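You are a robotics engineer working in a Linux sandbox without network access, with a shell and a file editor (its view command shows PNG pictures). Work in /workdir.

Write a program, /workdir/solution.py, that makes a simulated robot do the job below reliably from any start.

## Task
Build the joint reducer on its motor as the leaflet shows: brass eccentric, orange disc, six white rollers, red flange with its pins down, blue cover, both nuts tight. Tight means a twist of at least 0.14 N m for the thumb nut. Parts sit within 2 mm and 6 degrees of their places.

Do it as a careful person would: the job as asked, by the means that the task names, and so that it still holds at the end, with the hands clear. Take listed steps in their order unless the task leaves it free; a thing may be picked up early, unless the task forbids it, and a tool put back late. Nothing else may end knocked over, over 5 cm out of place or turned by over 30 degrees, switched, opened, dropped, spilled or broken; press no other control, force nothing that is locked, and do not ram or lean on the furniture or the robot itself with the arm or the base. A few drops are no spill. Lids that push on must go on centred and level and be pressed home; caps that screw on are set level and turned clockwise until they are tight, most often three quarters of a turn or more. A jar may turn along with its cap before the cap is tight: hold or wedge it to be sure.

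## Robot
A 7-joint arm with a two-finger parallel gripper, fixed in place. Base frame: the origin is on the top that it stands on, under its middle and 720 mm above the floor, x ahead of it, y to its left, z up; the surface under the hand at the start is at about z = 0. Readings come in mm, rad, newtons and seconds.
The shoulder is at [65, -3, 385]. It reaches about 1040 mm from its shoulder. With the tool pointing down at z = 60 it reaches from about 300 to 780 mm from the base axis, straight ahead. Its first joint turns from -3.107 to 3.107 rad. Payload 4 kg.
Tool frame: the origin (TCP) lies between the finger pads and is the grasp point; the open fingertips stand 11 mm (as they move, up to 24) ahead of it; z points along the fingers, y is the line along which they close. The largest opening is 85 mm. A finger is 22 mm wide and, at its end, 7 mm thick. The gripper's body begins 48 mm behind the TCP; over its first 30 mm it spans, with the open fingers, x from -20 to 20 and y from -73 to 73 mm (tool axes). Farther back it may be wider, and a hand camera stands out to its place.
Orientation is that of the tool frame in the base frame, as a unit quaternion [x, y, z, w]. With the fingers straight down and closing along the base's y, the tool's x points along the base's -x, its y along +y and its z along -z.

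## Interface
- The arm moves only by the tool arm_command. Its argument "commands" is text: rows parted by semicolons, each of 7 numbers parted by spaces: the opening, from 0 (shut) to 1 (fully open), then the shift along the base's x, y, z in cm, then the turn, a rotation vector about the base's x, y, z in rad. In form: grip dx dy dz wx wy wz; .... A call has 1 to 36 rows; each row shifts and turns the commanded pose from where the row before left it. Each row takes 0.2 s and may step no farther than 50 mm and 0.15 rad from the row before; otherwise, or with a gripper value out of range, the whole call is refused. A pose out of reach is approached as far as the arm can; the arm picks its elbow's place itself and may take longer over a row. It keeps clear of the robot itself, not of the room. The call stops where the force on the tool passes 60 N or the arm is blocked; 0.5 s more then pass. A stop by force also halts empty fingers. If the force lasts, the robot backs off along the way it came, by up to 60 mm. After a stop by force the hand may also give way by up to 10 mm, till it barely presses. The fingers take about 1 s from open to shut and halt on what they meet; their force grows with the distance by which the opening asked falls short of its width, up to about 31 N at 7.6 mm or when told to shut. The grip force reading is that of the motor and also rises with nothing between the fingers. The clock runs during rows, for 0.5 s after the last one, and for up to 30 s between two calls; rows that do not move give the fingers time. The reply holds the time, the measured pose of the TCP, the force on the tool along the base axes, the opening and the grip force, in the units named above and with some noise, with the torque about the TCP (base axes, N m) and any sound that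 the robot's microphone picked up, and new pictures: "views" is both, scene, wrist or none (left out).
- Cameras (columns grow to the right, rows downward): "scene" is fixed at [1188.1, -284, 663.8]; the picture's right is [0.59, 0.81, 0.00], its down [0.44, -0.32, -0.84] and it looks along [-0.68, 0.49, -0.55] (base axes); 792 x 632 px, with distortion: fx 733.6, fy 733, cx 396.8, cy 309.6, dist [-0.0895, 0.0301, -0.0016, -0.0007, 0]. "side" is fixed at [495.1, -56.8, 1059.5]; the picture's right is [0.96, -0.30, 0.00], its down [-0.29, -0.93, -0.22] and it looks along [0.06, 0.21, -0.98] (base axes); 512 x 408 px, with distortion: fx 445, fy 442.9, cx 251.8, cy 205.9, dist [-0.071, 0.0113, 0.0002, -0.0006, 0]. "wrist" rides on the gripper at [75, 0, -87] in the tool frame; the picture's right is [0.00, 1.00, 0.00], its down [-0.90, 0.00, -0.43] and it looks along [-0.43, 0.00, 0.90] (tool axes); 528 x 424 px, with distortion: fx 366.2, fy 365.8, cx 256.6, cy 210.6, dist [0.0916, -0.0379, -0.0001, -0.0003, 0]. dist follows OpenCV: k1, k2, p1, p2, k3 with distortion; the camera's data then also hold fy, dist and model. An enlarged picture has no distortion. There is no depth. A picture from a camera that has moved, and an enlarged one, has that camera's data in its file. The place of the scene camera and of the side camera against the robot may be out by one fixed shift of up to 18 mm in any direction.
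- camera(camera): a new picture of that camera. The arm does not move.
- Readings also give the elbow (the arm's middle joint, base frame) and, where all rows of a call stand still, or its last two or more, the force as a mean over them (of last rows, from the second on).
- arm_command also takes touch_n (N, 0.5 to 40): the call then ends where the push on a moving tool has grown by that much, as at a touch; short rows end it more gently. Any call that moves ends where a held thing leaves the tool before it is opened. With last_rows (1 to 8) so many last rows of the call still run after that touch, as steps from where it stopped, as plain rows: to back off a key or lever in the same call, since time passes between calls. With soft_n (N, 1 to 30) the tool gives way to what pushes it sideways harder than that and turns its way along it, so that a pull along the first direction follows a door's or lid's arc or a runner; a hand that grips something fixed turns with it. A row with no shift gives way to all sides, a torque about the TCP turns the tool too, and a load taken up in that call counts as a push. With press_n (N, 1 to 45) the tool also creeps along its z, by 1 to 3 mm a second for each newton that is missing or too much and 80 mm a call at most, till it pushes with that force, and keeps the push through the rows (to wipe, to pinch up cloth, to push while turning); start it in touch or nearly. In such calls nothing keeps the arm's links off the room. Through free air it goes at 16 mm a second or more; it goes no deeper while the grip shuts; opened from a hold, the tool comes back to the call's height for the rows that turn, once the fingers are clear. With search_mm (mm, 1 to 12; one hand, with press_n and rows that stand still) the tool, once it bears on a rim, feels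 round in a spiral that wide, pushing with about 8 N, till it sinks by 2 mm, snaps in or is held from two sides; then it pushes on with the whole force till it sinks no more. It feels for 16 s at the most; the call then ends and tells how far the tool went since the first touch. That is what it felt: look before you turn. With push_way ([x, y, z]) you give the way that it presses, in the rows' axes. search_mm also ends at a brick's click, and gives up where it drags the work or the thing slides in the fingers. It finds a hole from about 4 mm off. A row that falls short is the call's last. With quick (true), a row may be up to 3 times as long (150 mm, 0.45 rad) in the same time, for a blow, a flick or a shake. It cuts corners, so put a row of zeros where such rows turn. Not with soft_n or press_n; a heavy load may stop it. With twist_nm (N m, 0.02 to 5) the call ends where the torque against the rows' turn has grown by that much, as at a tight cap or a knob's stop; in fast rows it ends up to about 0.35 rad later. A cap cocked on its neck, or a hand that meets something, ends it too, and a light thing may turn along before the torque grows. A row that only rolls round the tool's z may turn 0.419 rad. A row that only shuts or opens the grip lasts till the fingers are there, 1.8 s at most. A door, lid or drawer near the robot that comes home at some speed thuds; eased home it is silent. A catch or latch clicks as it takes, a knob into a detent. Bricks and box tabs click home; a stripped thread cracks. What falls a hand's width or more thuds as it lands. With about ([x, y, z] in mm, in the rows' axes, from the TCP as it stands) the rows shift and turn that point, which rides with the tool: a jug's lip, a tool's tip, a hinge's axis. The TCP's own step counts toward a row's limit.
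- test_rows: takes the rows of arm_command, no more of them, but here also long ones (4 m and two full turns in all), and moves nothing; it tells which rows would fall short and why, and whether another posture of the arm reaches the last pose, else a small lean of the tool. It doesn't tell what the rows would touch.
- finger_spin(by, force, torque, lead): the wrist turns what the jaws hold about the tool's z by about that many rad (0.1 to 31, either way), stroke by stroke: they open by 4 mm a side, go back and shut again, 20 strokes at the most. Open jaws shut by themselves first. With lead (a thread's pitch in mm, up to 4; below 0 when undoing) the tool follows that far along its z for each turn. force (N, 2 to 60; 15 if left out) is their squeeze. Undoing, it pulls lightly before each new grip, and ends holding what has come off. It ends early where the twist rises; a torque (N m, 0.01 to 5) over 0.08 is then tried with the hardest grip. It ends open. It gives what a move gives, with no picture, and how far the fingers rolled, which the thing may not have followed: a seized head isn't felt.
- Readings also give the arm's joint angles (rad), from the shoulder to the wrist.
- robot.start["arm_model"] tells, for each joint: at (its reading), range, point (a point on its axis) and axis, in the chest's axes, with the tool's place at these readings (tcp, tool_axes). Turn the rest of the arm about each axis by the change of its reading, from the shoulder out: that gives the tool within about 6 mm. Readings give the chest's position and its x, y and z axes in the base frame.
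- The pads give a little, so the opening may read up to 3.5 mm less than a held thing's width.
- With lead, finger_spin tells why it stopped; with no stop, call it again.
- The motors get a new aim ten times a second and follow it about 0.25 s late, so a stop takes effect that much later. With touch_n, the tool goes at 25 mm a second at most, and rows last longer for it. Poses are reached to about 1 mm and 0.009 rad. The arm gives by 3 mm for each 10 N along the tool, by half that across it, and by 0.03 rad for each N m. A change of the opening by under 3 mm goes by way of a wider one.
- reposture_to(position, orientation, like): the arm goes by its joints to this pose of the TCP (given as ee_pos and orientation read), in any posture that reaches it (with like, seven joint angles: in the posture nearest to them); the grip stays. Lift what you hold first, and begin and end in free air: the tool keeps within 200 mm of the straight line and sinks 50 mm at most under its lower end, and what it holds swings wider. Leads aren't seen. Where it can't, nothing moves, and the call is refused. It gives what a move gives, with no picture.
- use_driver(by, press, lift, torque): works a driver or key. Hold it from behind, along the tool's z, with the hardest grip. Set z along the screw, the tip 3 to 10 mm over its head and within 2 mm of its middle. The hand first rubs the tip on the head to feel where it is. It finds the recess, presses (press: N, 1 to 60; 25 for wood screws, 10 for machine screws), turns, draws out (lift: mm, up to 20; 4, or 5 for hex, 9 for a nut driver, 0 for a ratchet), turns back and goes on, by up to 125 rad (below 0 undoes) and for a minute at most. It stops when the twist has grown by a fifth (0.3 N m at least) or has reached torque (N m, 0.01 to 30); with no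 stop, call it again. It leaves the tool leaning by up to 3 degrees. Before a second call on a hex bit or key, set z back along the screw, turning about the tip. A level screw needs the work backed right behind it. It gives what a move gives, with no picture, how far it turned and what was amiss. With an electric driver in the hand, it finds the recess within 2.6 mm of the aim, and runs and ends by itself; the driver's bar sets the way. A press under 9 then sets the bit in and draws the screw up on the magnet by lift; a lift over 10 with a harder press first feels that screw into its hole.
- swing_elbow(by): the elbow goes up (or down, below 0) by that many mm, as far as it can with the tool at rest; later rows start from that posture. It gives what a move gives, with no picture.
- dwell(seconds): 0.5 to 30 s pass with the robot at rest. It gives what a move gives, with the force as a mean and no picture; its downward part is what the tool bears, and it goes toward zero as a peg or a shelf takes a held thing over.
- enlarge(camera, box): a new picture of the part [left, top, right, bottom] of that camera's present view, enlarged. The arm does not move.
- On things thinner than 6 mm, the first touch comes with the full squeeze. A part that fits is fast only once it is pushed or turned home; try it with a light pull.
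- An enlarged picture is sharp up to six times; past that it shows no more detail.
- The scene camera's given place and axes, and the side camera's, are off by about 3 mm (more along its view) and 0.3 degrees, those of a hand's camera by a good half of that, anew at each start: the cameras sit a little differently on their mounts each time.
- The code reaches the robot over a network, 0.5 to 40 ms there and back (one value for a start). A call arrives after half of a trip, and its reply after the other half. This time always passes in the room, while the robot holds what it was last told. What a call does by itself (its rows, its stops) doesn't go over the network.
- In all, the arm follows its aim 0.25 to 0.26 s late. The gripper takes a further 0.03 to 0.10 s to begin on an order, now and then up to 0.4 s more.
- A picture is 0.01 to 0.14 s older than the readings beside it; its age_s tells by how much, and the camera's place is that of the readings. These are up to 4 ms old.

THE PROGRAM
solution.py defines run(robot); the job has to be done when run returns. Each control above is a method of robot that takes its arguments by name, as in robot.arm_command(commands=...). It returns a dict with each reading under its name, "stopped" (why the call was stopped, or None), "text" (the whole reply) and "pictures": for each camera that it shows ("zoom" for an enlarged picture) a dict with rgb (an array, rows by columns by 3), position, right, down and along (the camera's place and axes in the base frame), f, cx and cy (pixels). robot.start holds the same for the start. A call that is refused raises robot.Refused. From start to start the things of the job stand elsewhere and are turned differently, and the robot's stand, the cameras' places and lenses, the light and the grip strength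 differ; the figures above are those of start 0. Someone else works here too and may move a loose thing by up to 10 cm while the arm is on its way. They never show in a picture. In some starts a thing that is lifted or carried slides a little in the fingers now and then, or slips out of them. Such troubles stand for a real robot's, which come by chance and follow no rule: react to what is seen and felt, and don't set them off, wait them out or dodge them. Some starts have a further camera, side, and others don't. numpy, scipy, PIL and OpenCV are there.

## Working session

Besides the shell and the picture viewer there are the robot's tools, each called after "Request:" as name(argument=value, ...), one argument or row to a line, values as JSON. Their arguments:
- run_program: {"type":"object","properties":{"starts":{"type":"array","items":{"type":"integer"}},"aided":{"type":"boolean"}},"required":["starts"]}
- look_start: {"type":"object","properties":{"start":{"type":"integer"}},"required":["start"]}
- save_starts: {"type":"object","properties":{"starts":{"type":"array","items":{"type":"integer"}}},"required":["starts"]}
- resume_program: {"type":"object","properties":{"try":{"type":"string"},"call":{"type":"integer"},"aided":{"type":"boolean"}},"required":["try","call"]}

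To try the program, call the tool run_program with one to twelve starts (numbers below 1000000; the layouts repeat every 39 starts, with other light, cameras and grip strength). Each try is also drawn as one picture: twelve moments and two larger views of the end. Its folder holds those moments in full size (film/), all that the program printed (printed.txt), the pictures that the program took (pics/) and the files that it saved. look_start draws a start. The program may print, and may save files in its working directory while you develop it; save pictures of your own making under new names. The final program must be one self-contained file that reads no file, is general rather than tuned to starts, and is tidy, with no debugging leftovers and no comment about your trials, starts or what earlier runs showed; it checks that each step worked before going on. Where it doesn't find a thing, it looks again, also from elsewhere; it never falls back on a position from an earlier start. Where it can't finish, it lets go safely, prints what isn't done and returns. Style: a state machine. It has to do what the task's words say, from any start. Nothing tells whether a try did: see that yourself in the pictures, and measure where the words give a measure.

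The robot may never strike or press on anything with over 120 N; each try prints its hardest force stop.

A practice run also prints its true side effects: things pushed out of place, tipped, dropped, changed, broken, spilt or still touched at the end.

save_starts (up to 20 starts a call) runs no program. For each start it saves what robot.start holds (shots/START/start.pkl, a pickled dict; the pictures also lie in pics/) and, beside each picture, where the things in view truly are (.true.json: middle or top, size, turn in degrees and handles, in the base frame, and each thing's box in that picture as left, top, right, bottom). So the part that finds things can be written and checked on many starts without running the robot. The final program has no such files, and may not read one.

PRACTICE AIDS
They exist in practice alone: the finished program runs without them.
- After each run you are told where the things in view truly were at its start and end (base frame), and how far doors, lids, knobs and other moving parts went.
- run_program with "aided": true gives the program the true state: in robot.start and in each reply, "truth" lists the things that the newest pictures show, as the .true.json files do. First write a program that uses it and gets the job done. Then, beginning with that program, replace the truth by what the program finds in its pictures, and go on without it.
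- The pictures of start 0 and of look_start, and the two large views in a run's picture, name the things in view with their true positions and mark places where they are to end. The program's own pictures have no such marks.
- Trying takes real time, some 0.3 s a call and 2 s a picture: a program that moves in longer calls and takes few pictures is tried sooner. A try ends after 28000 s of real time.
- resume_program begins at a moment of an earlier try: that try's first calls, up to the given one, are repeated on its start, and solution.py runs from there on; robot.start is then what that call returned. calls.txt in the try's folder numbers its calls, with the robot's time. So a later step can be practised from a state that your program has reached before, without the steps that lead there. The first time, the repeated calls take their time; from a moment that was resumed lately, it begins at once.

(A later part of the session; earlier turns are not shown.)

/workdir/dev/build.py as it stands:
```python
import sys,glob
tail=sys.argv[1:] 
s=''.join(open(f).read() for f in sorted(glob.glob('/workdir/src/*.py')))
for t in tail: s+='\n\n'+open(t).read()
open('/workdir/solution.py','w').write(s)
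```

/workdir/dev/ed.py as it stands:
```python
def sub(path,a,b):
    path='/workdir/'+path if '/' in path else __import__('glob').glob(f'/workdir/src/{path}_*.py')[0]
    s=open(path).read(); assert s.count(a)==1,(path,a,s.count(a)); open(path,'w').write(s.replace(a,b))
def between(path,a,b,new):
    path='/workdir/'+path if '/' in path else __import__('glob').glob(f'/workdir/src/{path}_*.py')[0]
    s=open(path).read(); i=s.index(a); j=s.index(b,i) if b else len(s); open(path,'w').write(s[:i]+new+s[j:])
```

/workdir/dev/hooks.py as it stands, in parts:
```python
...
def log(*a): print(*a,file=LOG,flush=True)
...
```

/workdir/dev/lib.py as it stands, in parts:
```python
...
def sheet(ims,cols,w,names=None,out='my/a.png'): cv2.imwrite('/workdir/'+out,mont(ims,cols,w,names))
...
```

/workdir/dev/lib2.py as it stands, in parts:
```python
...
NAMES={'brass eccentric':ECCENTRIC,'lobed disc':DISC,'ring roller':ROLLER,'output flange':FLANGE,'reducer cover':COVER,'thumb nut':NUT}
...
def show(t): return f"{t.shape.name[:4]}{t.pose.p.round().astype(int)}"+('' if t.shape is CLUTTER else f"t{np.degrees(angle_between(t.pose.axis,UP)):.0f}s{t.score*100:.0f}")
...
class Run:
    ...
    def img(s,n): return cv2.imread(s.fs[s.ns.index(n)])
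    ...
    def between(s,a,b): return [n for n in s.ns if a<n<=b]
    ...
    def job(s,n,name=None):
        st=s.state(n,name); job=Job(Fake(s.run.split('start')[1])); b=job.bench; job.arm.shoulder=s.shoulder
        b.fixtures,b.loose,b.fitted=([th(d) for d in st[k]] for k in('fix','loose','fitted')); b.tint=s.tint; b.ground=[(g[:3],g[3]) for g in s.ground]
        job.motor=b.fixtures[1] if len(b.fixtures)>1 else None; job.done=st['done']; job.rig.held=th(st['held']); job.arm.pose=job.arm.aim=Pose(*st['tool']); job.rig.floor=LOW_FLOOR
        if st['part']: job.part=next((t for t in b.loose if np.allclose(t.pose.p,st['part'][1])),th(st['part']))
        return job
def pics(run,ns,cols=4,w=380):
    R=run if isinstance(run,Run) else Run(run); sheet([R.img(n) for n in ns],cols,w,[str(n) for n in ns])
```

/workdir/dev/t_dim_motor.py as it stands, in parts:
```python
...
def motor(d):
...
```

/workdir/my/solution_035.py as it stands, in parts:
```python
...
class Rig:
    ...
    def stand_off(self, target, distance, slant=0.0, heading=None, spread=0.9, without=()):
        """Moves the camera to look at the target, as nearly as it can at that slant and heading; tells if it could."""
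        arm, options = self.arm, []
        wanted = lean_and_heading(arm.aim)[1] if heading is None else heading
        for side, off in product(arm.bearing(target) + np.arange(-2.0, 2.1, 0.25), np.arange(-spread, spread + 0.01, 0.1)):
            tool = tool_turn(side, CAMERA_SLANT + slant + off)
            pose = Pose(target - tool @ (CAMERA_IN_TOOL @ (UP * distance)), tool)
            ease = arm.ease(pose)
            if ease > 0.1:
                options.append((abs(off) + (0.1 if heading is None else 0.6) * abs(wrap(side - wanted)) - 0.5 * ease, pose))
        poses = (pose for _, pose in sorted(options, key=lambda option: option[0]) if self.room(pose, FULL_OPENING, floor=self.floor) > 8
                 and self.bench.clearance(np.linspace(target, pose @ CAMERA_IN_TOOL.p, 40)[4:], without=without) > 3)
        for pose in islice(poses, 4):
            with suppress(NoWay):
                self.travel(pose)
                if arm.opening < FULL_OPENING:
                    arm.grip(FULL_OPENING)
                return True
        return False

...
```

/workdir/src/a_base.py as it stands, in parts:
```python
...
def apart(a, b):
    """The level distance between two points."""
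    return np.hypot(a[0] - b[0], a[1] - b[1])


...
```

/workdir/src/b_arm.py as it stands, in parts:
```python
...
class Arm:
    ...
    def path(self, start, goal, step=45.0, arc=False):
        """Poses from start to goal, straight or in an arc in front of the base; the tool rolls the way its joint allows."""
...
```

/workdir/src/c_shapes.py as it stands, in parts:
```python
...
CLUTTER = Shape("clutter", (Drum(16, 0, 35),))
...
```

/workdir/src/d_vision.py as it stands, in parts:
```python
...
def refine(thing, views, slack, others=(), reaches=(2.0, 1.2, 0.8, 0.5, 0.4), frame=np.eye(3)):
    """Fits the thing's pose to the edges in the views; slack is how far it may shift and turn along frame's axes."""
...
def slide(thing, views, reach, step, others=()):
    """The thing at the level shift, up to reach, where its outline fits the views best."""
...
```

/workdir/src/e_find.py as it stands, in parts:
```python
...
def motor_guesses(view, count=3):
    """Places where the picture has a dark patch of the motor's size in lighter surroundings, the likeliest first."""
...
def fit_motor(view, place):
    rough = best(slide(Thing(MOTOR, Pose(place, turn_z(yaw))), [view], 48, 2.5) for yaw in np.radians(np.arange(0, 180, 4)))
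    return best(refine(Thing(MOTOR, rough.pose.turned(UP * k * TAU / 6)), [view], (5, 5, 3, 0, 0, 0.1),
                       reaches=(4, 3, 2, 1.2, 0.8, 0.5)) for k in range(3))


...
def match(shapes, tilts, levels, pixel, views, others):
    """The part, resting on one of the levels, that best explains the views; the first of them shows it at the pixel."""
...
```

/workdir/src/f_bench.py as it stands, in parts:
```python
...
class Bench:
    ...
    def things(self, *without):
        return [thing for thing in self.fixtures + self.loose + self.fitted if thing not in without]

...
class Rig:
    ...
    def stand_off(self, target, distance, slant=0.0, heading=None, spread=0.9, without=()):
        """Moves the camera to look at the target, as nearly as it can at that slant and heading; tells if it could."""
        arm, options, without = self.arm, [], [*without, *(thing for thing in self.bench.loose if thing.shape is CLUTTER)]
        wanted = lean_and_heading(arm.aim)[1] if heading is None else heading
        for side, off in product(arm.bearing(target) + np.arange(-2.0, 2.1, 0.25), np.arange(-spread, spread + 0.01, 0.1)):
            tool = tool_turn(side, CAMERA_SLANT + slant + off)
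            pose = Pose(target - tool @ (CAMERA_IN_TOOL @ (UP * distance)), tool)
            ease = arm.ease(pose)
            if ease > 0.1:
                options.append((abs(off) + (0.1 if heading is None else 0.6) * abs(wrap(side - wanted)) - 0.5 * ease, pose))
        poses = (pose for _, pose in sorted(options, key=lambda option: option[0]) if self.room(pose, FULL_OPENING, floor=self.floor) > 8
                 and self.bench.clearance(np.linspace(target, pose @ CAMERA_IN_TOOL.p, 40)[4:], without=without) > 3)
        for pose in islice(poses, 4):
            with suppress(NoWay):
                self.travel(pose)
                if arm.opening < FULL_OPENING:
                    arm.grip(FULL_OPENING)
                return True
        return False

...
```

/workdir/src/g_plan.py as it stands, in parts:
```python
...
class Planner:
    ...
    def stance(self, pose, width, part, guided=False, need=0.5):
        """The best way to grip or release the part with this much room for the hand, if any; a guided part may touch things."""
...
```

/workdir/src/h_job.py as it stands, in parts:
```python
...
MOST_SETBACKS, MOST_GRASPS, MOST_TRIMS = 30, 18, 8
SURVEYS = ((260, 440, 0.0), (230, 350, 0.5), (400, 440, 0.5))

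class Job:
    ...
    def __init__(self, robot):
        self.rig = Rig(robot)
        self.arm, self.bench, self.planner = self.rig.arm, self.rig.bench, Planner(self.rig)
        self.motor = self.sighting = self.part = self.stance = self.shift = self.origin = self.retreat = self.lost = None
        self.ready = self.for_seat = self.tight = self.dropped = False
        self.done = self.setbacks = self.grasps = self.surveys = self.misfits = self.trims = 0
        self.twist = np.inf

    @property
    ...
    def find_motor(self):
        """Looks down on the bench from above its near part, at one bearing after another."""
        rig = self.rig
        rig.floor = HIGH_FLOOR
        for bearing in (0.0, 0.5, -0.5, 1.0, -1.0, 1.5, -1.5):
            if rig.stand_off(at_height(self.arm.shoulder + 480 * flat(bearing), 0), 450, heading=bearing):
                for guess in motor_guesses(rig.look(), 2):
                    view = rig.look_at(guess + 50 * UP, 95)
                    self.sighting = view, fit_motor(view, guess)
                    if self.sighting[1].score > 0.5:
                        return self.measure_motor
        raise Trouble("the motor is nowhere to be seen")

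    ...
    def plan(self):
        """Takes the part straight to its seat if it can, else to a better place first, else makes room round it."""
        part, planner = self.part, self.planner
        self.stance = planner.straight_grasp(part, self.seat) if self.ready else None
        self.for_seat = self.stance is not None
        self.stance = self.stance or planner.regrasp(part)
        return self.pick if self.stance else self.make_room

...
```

```bash
cd /workdir/dev && export OMP_NUM_THREADS=1 OPENBLAS_NUM_THREADS=1 && sed -n 1,30p ../src/a_base.py; grep -n "CHANCE" ../src/*.py | head -3; python3 - <<'E'
from lib2 import *
R=Run('037_start411')
n=[s['n'] for s in R.states if s['state']=='survey'][0]
ns=R.between(0,n); print(ns)
v=R[ns[0]]; g=motor_guesses(v,2)[0]; m=fit_motor(R[ns[1]],g); print(m.pose.p,np.degrees(m.pose.yaw),m.score)
t=R.job(n).motor; print(t.pose.p,np.degrees(t.pose.yaw))
for k in ns[2::2]: print(refine(slide(t,[R[k]],10,1.0),[R[k]],(5, 5, 4, 0.01, 0.01, 0.05), reaches=(3, 2, 1.2, 0.8, 0.5, 0.4, 0.3)).score)
pics(R,ns[:4],4,300)
E
```

```text
"""Builds the joint reducer on its motor: eccentric, disc, six rollers, flange, cover, two thumb nuts.

Lengths are in mm and angles in rad, in the robot's base frame unless said otherwise.
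"""
from contextlib import suppress
from dataclasses import dataclass, field, replace
from functools import cached_property, lru_cache
from itertools import islice, product

import cv2
import numpy as np
from scipy import ndimage, optimize
from scipy.spatial.transform import Rotation

TAU = 2 * np.pi
UP = np.array([0.0, 0.0, 1.0])


class Trouble(Exception):
    """A step did not work out; the state machine decides what to do about it."""


class NoWay(Trouble):
    """The hand cannot be brought to a pose."""


class Dropped(Trouble):
    """The part has left the fingers."""


../src/c_shapes.py:6:CHANCE = 0.25
../src/c_shapes.py:172:        return (self.score - CHANCE) * self.shown
[4, 5, 7, 8, 10, 11, 13, 14]
[472.11 201.89  -0.87] -1.1730478394516246 0.5000202971106936
[474.45 204.28   0.  ] -179.90699672265342
0.7169626884815277
0.753244879557277
0.7039290161636755
```

View /workdir/my/a.png

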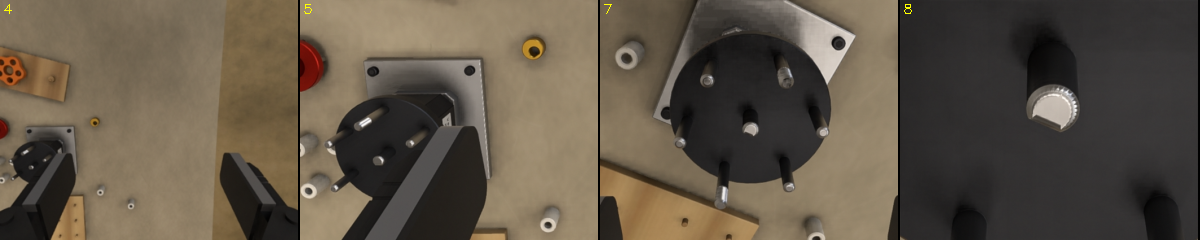

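```bash
cd /workdir/dev && python3 - <<'E'
from ed import *
sub('a','import islice, product','import cycle, islice, product')
sub('h','''SURVEYS = (''','''BEARINGS = (0.0, 0.5, -0.5, 1.0, -1.0, 1.5, -1.5, -1.25, -0.75, -0.25, 0.25, 0.75, 1.25)
SURVEYS = (''')
sub('h','''        self.twist = np.inf
''','''        self.twist, self.bearings = np.inf, cycle(BEARINGS)
''')
sub('h','for bearing in (0.0, 0.5, -0.5, 1.0, -1.0, 1.5, -1.5):','for bearing in islice(self.bearings, 7):')
sub('h','''                    self.sighting = view, fit_motor(view, guess)
                    if self.sighting[1].score > 0.5:
                        return self.measure_motor
''','''                    motor = fit_motor(view, guess)
                    if motor.score > 0.5 and motor.shown > 450:
                        self.sighting = view, motor
                        return self.measure_motor
''')
sub('f','''        arm, options, without = self.arm, [], [*without, *(thing for thing in self.bench.loose if thing.shape is CLUTTER)]
''','''        arm, options = self.arm, []
        without = [*without, *(thing for thing in self.bench.loose
                               if thing.shape is CLUTTER or apart(thing.pose.p, target) < thing.shape.size + 3)]
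''')
E
cd .. && python3 dev/build.py dev/hooks.py; cd dev; export OMP_NUM_THREADS=1 OPENBLAS_NUM_THREADS=1; python3 - <<'E'
from lib2 import *
R=Run('041_start436'); j=R.job(437,'inspect'); rig=j.rig
rig.travel=lambda p:None
print(rig.stand_off(j.part.pose.p,212,0.0,spread=0.9,without=[j.part]))
j.ready=True; print(j.plan(), j.stance and j.stance.merit)
E
sed -n '/466-469/,/verify/p' ../runs/041_start436/log.txt | cut -c1-180
```

```text
True
<bound method Job.make_room of <lib.Job object at 0x7fbeda0fbcb0>> None
466-469 [9] inspect 0s 
469-469 [9] plan 2s seat=False lean28 m1.61 w34 o43 h[10.4  0.  21.1]
   held 479 [10.2  0.2 20.4] d [-0.1  0.2  0.1] [-0.1  1.3  1.5] s0.27 w33.8 err[2.1 1.1 3.2] truetilt 0
469-480 [9] pick 0s 
   held 483 [11.9 -0.1 23.4] d [ 1.8 -0.3  3. ] [-0.4 -1.7 -1.6] s0.72 w33.8 err[ 1.  -1.4 -0.5] truetilt 2
      489 arm_command {'touch_n': 3} p [663.6 289.4  35.1] w 33.8 |  stopped in row 3: the force on the tool changed by as much as was asked; the commanded pose now lies on the row
480-491 [9] set_down 1s 
   ident [496, 494] cove[664 291  10]t0s77 d [-0.6  2.4  0.9] err[0.9 0.7 0.9] truetilt 0
491-497 [9] inspect 1s 
497-497 [9] plan 1s seat=True lean0 m1.75 w34 o43 h[ 0.   0.  22.4]
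   held 507 [ 0.9 -0.2 22.3] d [-0.1 -0.2  0.2] [-0.1 -0.1  0.5] s0.70 w34.0 err[1.6 0.5 0.2] truetilt 0
497-508 [9] pick 0s 
   held 510 [ 0.8 -0.2 22.4] d [-0.1  0.   0.1] [ 0.  -0.  -0.1] s0.67 w34.0 err[0.4 0.3 0.4] truetilt 0
508-510 [9] carry 1s 
510-516 [9] insert 0s [0.2 0.  0. ]
   verify [-0.7  0.3 -0.1] yaw0.1 s0.74 [74, 62, 16, 12, 6, 3, 4, 2, -2, -4] err[ 0.8 -0.1 -0.1] truetilt 0
```

Request:
run_program(
  starts=[441,442,443,444,445,446,447,448],
  aided=true,
)

```text
start 441: the program ran to its end; ended at 983 s after 465 calls; force stops 0; side effects: none; picture: runs/042_start441/film.png
truly, at the start (base frame, mm): brass eccentric middle [386.0, 118.0, 6.0], turned -174.0 degrees; lobed disc middle [752.0, 337.0, 22.0], turned 17.0 degrees; ring roller middle [619.0, 142.0, 10.0], turned 7.0 degrees; ring roller middle [565.0, 102.0, 10.0], turned 66.0 degrees; ring roller middle [450.0, 378.0, 10.0], turned -26.0 degrees; ring roller middle [654.0, 179.0, 10.0], turned -122.0 degrees; ring roller middle [640.0, 383.0, 10.0], turned 42.0 degrees; ring roller middle [694.0, 127.0, 10.0], turned -40.0 degrees; output flange middle [554.0, 151.0, 20.0], turned 177.0 degrees; reducer cover middle [825.0, 152.0, 9.0], turned 151.0 degrees; thumb nut middle [529.0, 359.0, 13.0], turned 130.0 degrees; thumb nut middle [433.0, 426.0, 13.0], turned 55.0 degrees; plug-in relay middle [195.0, 310.0, 17.0], turned 6.0 degrees; mainboard leaflet middle [45.0, 579.0, 133.0], turned 0.0 degrees; power connector middle [245.0, 240.0, 11.0], turned -5.0 degrees; motor connector middle [190.0, 225.0, 11.0], turned 3.0 degrees
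truly, at the end (base frame, mm): brass eccentric middle [577.0, 255.0, 78.0], turned 0.0 degrees; lobed disc middle [578.0, 254.0, 77.0], turned 144.0 degrees; ring roller middle [558.0, 227.0, 82.0], turned -99.0 degrees; ring roller middle [591.0, 227.0, 82.0], turned 7.0 degrees; ring roller middle [592.0, 284.0, 82.0], turned -131.0 degrees; ring roller middle [542.0, 255.0, 82.0], turned 58.0 degrees; ring roller middle [608.0, 255.0, 82.0], turned 40.0 degrees; ring roller middle [558.0, 284.0, 82.0], turned -54.0 degrees; output flange middle [575.0, 255.0, 95.0], turned 72.0 degrees; reducer cover middle [575.0, 256.0, 101.0], turned 60.0 degrees; thumb nut middle [542.0, 255.0, 111.0], turned 31.0 degrees; thumb nut middle [608.0, 255.0, 111.0], turned 19.0 degrees; disc holder middle [754.0, 305.0, 11.0], turned 2.0 degrees; peg holder middle [410.0, 265.0, 8.0], turned 0.0 degrees; reducer leaflet middle [499.0, 567.0, 133.0], turned 3.0 degrees
The reducer is built.
calls 465 cpu 58

start 442: the program ran to its end; ended at 1139 s after 582 calls; force stops 0; side effects: none; picture: runs/042_start442/film.png
truly, at the start (base frame, mm): brass eccentric middle [625.0, 177.0, 6.0], turned 39.0 degrees; lobed disc middle [722.0, 254.0, 22.0], turned -4.0 degrees; ring roller middle [227.0, 204.0, 10.0], turned -112.0 degrees; ring roller middle [390.0, 316.0, 10.0], turned 75.0 degrees; ring roller middle [474.0, 340.0, 10.0], turned 14.0 degrees; ring roller middle [355.0, 319.0, 10.0], turned 9.0 degrees; ring roller middle [278.0, 257.0, 7.0], turned -117.0 degrees; ring roller middle [431.0, 398.0, 10.0], turned 30.0 degrees; output flange middle [747.0, 411.0, 20.0], turned 1.0 degrees; reducer cover middle [559.0, 388.0, 9.0], turned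 -7.0 degrees; thumb nut middle [274.0, 366.0, 13.0], turned -86.0 degrees; thumb nut middle [451.0, 116.0, 13.0], turned 10.0 degrees; peg holder middle [349.0, 201.0, 8.0], turned -3.0 degrees; power connector middle [195.0, 240.0, 11.0], turned -5.0 degrees
truly, at the end (base frame, mm): brass eccentric middle [527.0, 255.0, 78.0], turned -3.0 degrees; lobed disc middle [526.0, 255.0, 77.0], turned 0.0 degrees; ring roller middle [558.0, 255.0, 82.0], turned -127.0 degrees; ring roller middle [541.0, 284.0, 82.0], turned 124.0 degrees; ring roller middle [492.0, 255.0, 82.0], turned -165.0 degrees; ring roller middle [508.0, 227.0, 82.0], turned 129.0 degrees; ring roller middle [509.0, 284.0, 82.0], turned 111.0 degrees; ring roller middle [542.0, 227.0, 82.0], turned -30.0 degrees; output flange middle [525.0, 255.0, 95.0], turned 145.0 degrees; reducer cover middle [525.0, 256.0, 101.0], turned -60.0 degrees; thumb nut middle [558.0, 255.0, 111.0], turned -119.0 degrees; thumb nut middle [492.0, 255.0, 111.0], turned -23.0 degrees; disc holder middle [713.0, 224.0, 11.0], turned -19.0 degrees; peg holder middle [349.0, 201.0, 8.0], turned -3.0 degrees; reducer leaflet middle [513.0, 576.0, 133.0], turned 1.0 degrees
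The reducer is built.
calls 582 cpu 80 3:carry:ped out of the fingers 7:inspect:ler where one was seen 9:pick: did not get the cover 9:inspect:ver where one was seen

start 443: the program ran to its end; ended at 1054 s after 524 calls; force stops 0; side effects: none; picture: runs/042_start443/film.png
truly, at the start (base frame, mm): brass eccentric middle [815.0, 425.0, 6.0], turned 157.0 degrees; lobed disc middle [687.0, 240.0, 22.0], turned 3.0 degrees; ring roller middle [364.0, 265.0, 19.0], turned 141.0 degrees; ring roller middle [326.0, 377.0, 10.0], turned -6.0 degrees; ring roller middle [315.0, 140.0, 10.0], turned 43.0 degrees; ring roller middle [433.0, 75.0, 10.0], turned 52.0 degrees; ring roller middle [472.0, 160.0, 10.0], turned -111.0 degrees; ring roller middle [484.0, 357.0, 10.0], turned -129.0 degrees; output flange middle [782.0, 125.0, 20.0], turned -148.0 degrees; reducer cover middle [784.0, 360.0, 9.0], turned 24.0 degrees; thumb nut middle [585.0, 315.0, 13.0], turned -166.0 degrees; thumb nut middle [627.0, 415.0, 13.0], turned -146.0 degrees; reducer leaflet middle [465.0, 561.0, 133.0], turned -2.0 degrees; peg holder middle [360.0, 265.0, 8.0], turned 0.0 degrees; power connector middle [195.0, 240.0, 11.0], turned -5.0 degrees; plug-in relay middle [145.0, 310.0, 17.0], turned 6.0 degrees
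truly, at the end (base frame, mm): brass eccentric middle [527.0, 255.0, 78.0], turned 1.0 degrees; lobed disc middle [527.0, 254.0, 77.0], turned 72.0 degrees; ring roller middle [508.0, 226.0, 82.0], turned 82.0 degrees; ring roller middle [542.0, 284.0, 82.0], turned -110.0 degrees; ring roller middle [509.0, 284.0, 82.0], turned -46.0 degrees; ring roller middle [558.0, 255.0, 82.0], turned -54.0 degrees; ring roller middle [492.0, 255.0, 82.0], turned 145.0 degrees; ring roller middle [541.0, 227.0, 82.0], turned 172.0 degrees; output flange middle [525.0, 256.0, 95.0], turned 72.0 degrees; reducer cover middle [525.0, 255.0, 101.0], turned -121.0 degrees; thumb nut middle [492.0, 255.0, 111.0], turned 166.0 degrees; thumb nut middle [558.0, 255.0, 111.0], turned 179.0 degrees; disc holder middle [682.0, 208.0, 11.0], turned -12.0 degrees; peg holder middle [360.0, 265.0, 8.0], turned 0.0 degrees; reducer leaflet middle [465.0, 561.0, 133.0], turned -2.0 degrees
The reducer is built.
calls 524 cpu 75 0:pick:he eccentric has moved 3:inspect:ler where one was seen 9:pick:ped out of the fingers

start 444: the program ran to its end; ended at 993 s after 494 calls; force stops 0; side effects: none; picture: runs/042_start444/film.png
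truly, at the start (base frame, mm): brass eccentric middle [459.0, 332.0, 6.0], turned -52.0 degrees; lobed disc middle [680.0, 356.0, 22.0], turned -8.0 degrees; ring roller middle [218.0, 206.0, 10.0], turned 172.0 degrees; ring roller middle [259.0, 291.0, 10.0], turned -37.0 degrees; ring roller middle [309.0, 468.0, 10.0], turned 79.0 degrees; ring roller middle [519.0, 99.0, 10.0], turned -42.0 degrees; ring roller middle [623.0, 129.0, 10.0], turned -1.0 degrees; ring roller middle [572.0, 87.0, 10.0], turned -122.0 degrees; output flange middle [856.0, 106.0, 20.0], turned -178.0 degrees; reducer cover middle [826.0, 303.0, 9.0], turned 159.0 degrees; thumb nut middle [500.0, 389.0, 13.0], turned 126.0 degrees; thumb nut middle [507.0, 142.0, 13.0], turned 26.0 degrees
truly, at the end (base frame, mm): brass eccentric middle [527.0, 255.0, 78.0], turned 0.0 degrees; lobed disc middle [527.0, 257.0, 77.0], turned -72.0 degrees; ring roller middle [509.0, 284.0, 82.0], turned -177.0 degrees; ring roller middle [558.0, 256.0, 82.0], turned -141.0 degrees; ring roller middle [542.0, 284.0, 82.0], turned -11.0 degrees; ring roller middle [492.0, 255.0, 82.0], turned -71.0 degrees; ring roller middle [508.0, 227.0, 82.0], turned -106.0 degrees; ring roller middle [541.0, 226.0, 82.0], turned 163.0 degrees; output flange middle [525.0, 255.0, 95.0], turned 144.0 degrees; reducer cover middle [525.0, 255.0, 101.0], turned 61.0 degrees; thumb nut middle [558.0, 255.0, 111.0], turned 88.0 degrees; thumb nut middle [492.0, 255.0, 111.0], turned -38.0 degrees; disc holder middle [669.0, 326.0, 11.0], turned -23.0 degrees; peg holder middle [360.0, 265.0, 8.0], turned 0.0 degrees; reducer leaflet middle [610.0, 571.0, 133.0], turned -3.0 degrees
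The reducer is built.
calls 494 cpu 73 8:set_down:ped out of the fingers 8:carry:ped out of the fingers

start 445: the program ran to its end; ended at 1106 s after 520 calls; force stops 0; side effects: none; picture: runs/042_start445/film.png
truly, at the start (base frame, mm): brass eccentric middle [300.0, -383.0, 6.0], turned 23.0 degrees; lobed disc middle [256.0, -611.0, 22.0], turned -70.0 degrees; ring roller middle [339.0, -551.0, 10.0], turned -116.0 degrees; ring roller middle [381.0, -531.0, 10.0], turned 144.0 degrees; ring roller middle [339.0, -518.0, 10.0], turned 80.0 degrees; ring roller middle [428.0, -410.0, 10.0], turned -136.0 degrees; ring roller middle [163.0, -195.0, 10.0], turned 116.0 degrees; ring roller middle [129.0, -467.0, 10.0], turned -137.0 degrees; output flange middle [404.0, -660.0, 20.0], turned -129.0 degrees; reducer cover middle [73.0, -645.0, 9.0], turned -1.0 degrees; thumb nut middle [47.0, -386.0, 13.0], turned 159.0 degrees; thumb nut middle [69.0, -451.0, 13.0], turned -72.0 degrees; disc holder middle [225.0, -615.0, 11.0], turned -85.0 degrees; peg holder middle [265.0, -310.0, 8.0], turned -90.0 degrees
truly, at the end (base frame, mm): brass eccentric middle [255.0, -477.0, 78.0], turned -90.0 degrees; lobed disc middle [254.0, -477.0, 77.0], turned -18.0 degrees; ring roller middle [227.0, -492.0, 82.0], turned 94.0 degrees; ring roller middle [255.0, -508.0, 82.0], turned -40.0 degrees; ring roller middle [255.0, -442.0, 82.0], turned -159.0 degrees; ring roller middle [283.0, -491.0, 82.0], turned 29.0 degrees; ring roller middle [283.0, -458.0, 82.0], turned -35.0 degrees; ring roller middle [227.0, -459.0, 82.0], turned 15.0 degrees; output flange middle [255.0, -475.0, 95.0], turned 54.0 degrees; reducer cover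 middle [255.0, -475.0, 101.0], turned 150.0 degrees; thumb nut middle [255.0, -508.0, 111.0], turned 33.0 degrees; thumb nut middle [255.0, -442.0, 111.0], turned 150.0 degrees; disc holder middle [224.0, -615.0, 11.0], turned -85.0 degrees; peg holder middle [265.0, -310.0, 8.0], turned -90.0 degrees; reducer leaflet middle [565.0, -484.0, 133.0], turned -90.0 degrees
The reducer is built.
calls 520 cpu 70 0:pick: not get the eccentric 0:inspect:ric where one was seen

start 446: the program ran to its end; ended at 1073 s after 521 calls; force stops 0; side effects: none; picture: runs/042_start446/film.png
truly, at the start (base frame, mm): brass eccentric middle [883.0, 400.0, 6.0], turned 65.0 degrees; lobed disc middle [699.0, 338.0, 22.0], turned 21.0 degrees; ring roller middle [519.0, 335.0, 10.0], turned 139.0 degrees; ring roller middle [443.0, 354.0, 7.0], turned 0.0 degrees; ring roller middle [376.0, 401.0, 10.0], turned -120.0 degrees; ring roller middle [491.0, 75.0, 10.0], turned 109.0 degrees; ring roller middle [500.0, 185.0, 10.0], turned -156.0 degrees; ring roller middle [642.0, 162.0, 10.0], turned 126.0 degrees; output flange middle [817.0, 358.0, 20.0], turned -156.0 degrees; reducer cover middle [739.0, 106.0, 9.0], turned 30.0 degrees; thumb nut middle [399.0, 122.0, 13.0], turned 9.0 degrees; thumb nut middle [564.0, 103.0, 13.0], turned -6.0 degrees; peg holder middle [410.0, 265.0, 8.0], turned 0.0 degrees; power connector middle [245.0, 240.0, 11.0], turned -5.0 degrees; plug-in relay middle [195.0, 310.0, 17.0], turned 6.0 degrees; motor connector middle [190.0, 225.0, 11.0], turned 3.0 degrees
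truly, at the end (base frame, mm): brass eccentric middle [577.0, 255.0, 78.0], turned -2.0 degrees; lobed disc middle [575.0, 255.0, 77.0], turned 0.0 degrees; ring roller middle [591.0, 226.0, 82.0], turned 4.0 degrees; ring roller middle [559.0, 284.0, 82.0], turned 137.0 degrees; ring roller middle [591.0, 284.0, 82.0], turned 120.0 degrees; ring roller middle [608.0, 255.0, 82.0], turned 5.0 degrees; ring roller middle [542.0, 255.0, 82.0], turned 84.0 degrees; ring roller middle [558.0, 226.0, 82.0], turned -53.0 degrees; output flange middle [575.0, 255.0, 95.0], turned -144.0 degrees; reducer cover middle [575.0, 256.0, 101.0], turned 0.0 degrees; thumb nut middle [608.0, 255.0, 111.0], turned -40.0 degrees; thumb nut middle [542.0, 255.0, 111.0], turned -41.0 degrees; disc holder middle [704.0, 307.0, 11.0], turned 6.0 degrees; reducer leaflet middle [619.0, 538.0, 133.0], turned 4.0 degrees; peg holder middle [410.0, 265.0, 8.0], turned 0.0 degrees
The reducer is built.
calls 521 cpu 68

start 447: the program ran to its end; ended at 995 s after 469 calls; force stops 0; side effects: none; picture: runs/042_start447/film.png
truly, at the start (base frame, mm): brass eccentric middle [525.0, 405.0, 6.0], turned 109.0 degrees; lobed disc middle [764.0, 213.0, 22.0], turned 22.0 degrees; ring roller middle [598.0, 102.0, 10.0], turned -174.0 degrees; ring roller middle [463.0, 115.0, 10.0], turned 86.0 degrees; ring roller middle [665.0, 361.0, 10.0], turned 40.0 degrees; ring roller middle [494.0, 77.0, 10.0], turned 0.0 degrees; ring roller middle [420.0, 306.0, 19.0], turned 159.0 degrees; ring roller middle [685.0, 163.0, 10.0], turned 76.0 degrees; output flange middle [944.0, 176.0, 20.0], turned 138.0 degrees; reducer cover middle [904.0, 332.0, 9.0],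 turned -22.0 degrees; thumb nut middle [544.0, 312.0, 13.0], turned 131.0 degrees; thumb nut middle [716.0, 302.0, 13.0], turned 5.0 degrees; power connector middle [295.0, 240.0, 11.0], turned -5.0 degrees; peg holder middle [443.0, 289.0, 8.0], turned 9.0 degrees; motor connector middle [240.0, 225.0, 11.0], turned 3.0 degrees
truly, at the end (base frame, mm): brass eccentric middle [628.0, 255.0, 78.0], turned -1.0 degrees; lobed disc middle [626.0, 255.0, 77.0], turned 0.0 degrees; ring roller middle [642.0, 227.0, 82.0], turned -159.0 degrees; ring roller middle [658.0, 255.0, 82.0], turned 72.0 degrees; ring roller middle [592.0, 255.0, 82.0], turned -77.0 degrees; ring roller middle [609.0, 283.0, 82.0], turned 16.0 degrees; ring roller middle [641.0, 283.0, 82.0], turned 40.0 degrees; ring roller middle [608.0, 226.0, 82.0], turned -104.0 degrees; output flange middle [625.0, 255.0, 95.0], turned -144.0 degrees; reducer cover middle [625.0, 255.0, 101.0], turned 60.0 degrees; thumb nut middle [592.0, 255.0, 111.0], turned 90.0 degrees; thumb nut middle [658.0, 255.0, 111.0], turned -30.0 degrees; disc holder middle [769.0, 182.0, 11.0], turned 7.0 degrees; peg holder middle [443.0, 289.0, 8.0], turned 9.0 degrees; reducer leaflet middle [688.0, 548.0, 133.0], turned 5.0 degrees
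The reducer is built.
calls 469 cpu 55

start 448: the program ran to its end; ended at 1187 s after 611 calls; force stops 0; side effects: none; picture: runs/042_start448/film.png
truly, at the start (base frame, mm): brass eccentric middle [651.0, 336.0, 6.0], turned 150.0 degrees; lobed disc middle [735.0, 361.0, 22.0], turned 10.0 degrees; ring roller middle [621.0, 118.0, 10.0], turned 123.0 degrees; ring roller middle [318.0, 325.0, 10.0], turned 148.0 degrees; ring roller middle [285.0, 304.0, 10.0], turned 87.0 degrees; ring roller middle [588.0, 349.0, 10.0], turned -143.0 degrees; ring roller middle [322.0, 286.0, 10.0], turned 96.0 degrees; ring roller middle [531.0, 124.0, 10.0], turned -150.0 degrees; output flange middle [455.0, 366.0, 20.0], turned 86.0 degrees; reducer cover middle [788.0, 497.0, 9.0], turned -76.0 degrees; thumb nut middle [628.0, 191.0, 13.0], turned -119.0 degrees; thumb nut middle [413.0, 226.0, 22.0], turned -21.0 degrees; plug-in relay middle [195.0, 310.0, 17.0], turned 6.0 degrees; power connector middle [245.0, 240.0, 11.0], turned -5.0 degrees; motor connector middle [190.0, 225.0, 11.0], turned 3.0 degrees; mainboard leaflet middle [45.0, 579.0, 133.0], turned 0.0 degrees
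truly, at the end (base frame, mm): brass eccentric middle [577.0, 255.0, 78.0], turned 1.0 degrees; lobed disc middle [576.0, 255.0, 77.0], turned -1.0 degrees; ring roller middle [559.0, 226.0, 82.0], turned 18.0 degrees; ring roller middle [591.0, 227.0, 82.0], turned -90.0 degrees; ring roller middle [608.0, 255.0, 82.0], turned -11.0 degrees; ring roller middle [558.0, 284.0, 82.0], turned -65.0 degrees; ring roller middle [592.0, 284.0, 82.0], turned -29.0 degrees; ring roller middle [542.0, 255.0, 82.0], turned 91.0 degrees; output flange middle [575.0, 255.0, 95.0], turned 0.0 degrees; reducer cover middle [575.0, 256.0, 101.0], turned -180.0 degrees; thumb nut middle [542.0, 255.0, 111.0], turned 112.0 degrees; thumb nut middle [608.0, 255.0, 111.0], turned -48.0 degrees; disc holder middle [733.0, 330.0, 11.0], turned -5.0 degrees; peg holder middle [403.0, 144.0, 8.0], turned 32.0 degrees; reducer leaflet middle [490.0, 577.0, 133.0], turned 1.0 degrees
The reducer is built.
calls 611 cpu 84 2:pick:ped out of the fingers 2:inspect:ler where one was seen 4:pick:ped out of the fingers 4:inspect:ler where one was seen 7:inspect:ler where one was seen 7:inspect:ler where one was seen
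```

```bash
cd /workdir; cd dev; export OMP_NUM_THREADS=1 OPENBLAS_NUM_THREADS=1; cat > t_moved.py <<'E'
from lib2 import *
import re
ims=[];labs=[]
for run in sorted(os.listdir('/workdir/runs')):
    if run[:3]<'039' or not os.path.exists(f'/workdir/runs/{run}/log.txt'): continue
    for l in open(f'/workdir/runs/{run}/log.txt'):
        m=re.match(r'(\d+)-(\d+) \[\d+\] pick .*(did not get|met something|has moved)',l)
        if m:
            a,b=int(m[1]),int(m[2]); R=Run(run); j=R.job(a,'pick'); n=R.between(a,b)[0]; v=R[n]; part=j.part
            seen=refine(part,[v],(1,1,0,0,0,0),j.bench.things(part))
            T=[np.linalg.norm(part.pose.p-t['centre']) for t in v.truth if NAMES.get(t['name']) is part.shape]
            print(run,m[3],show(part),f'score {seen.score:.2f} shown {seen.shown:.0f}/{3*part.shape.size:.0f}','true dist',np.round(sorted(T)[:1]))
            ims.append(R.img(n)); labs.append(run[-3:])
sheet(ims,5,250,labs)
E
python3 t_moved.py
```

```text
040_start431 did not get nut[338 402  13]t0s64 score 0.49 shown 138/53 true dist [1.]
040_start432 met something flan[480 392  18]t115s72 score 0.74 shown 423/85 true dist [1.]
041_start436 met something roll[430 428   7]t90s72 score 0.73 shown 139/37 true dist [1.]
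041_start437 did not get roll[429 230  10]t0s72 score 0.73 shown 152/37 true dist [1.]
041_start439 did not get roll[563 172  10]t0s73 score 0.67 shown 151/37 true dist [1.]
042_start442 did not get cove[558 390   9]t0s82 score 0.80 shown 631/125 true dist []
042_start443 has moved ecce[551 126   3]t0s75 score 0.24 shown 180/32 true dist [5.]
042_start445 did not get ecce[ 300 -383    6]t0s78 score 0.69 shown 180/32 true dist [0.]
```

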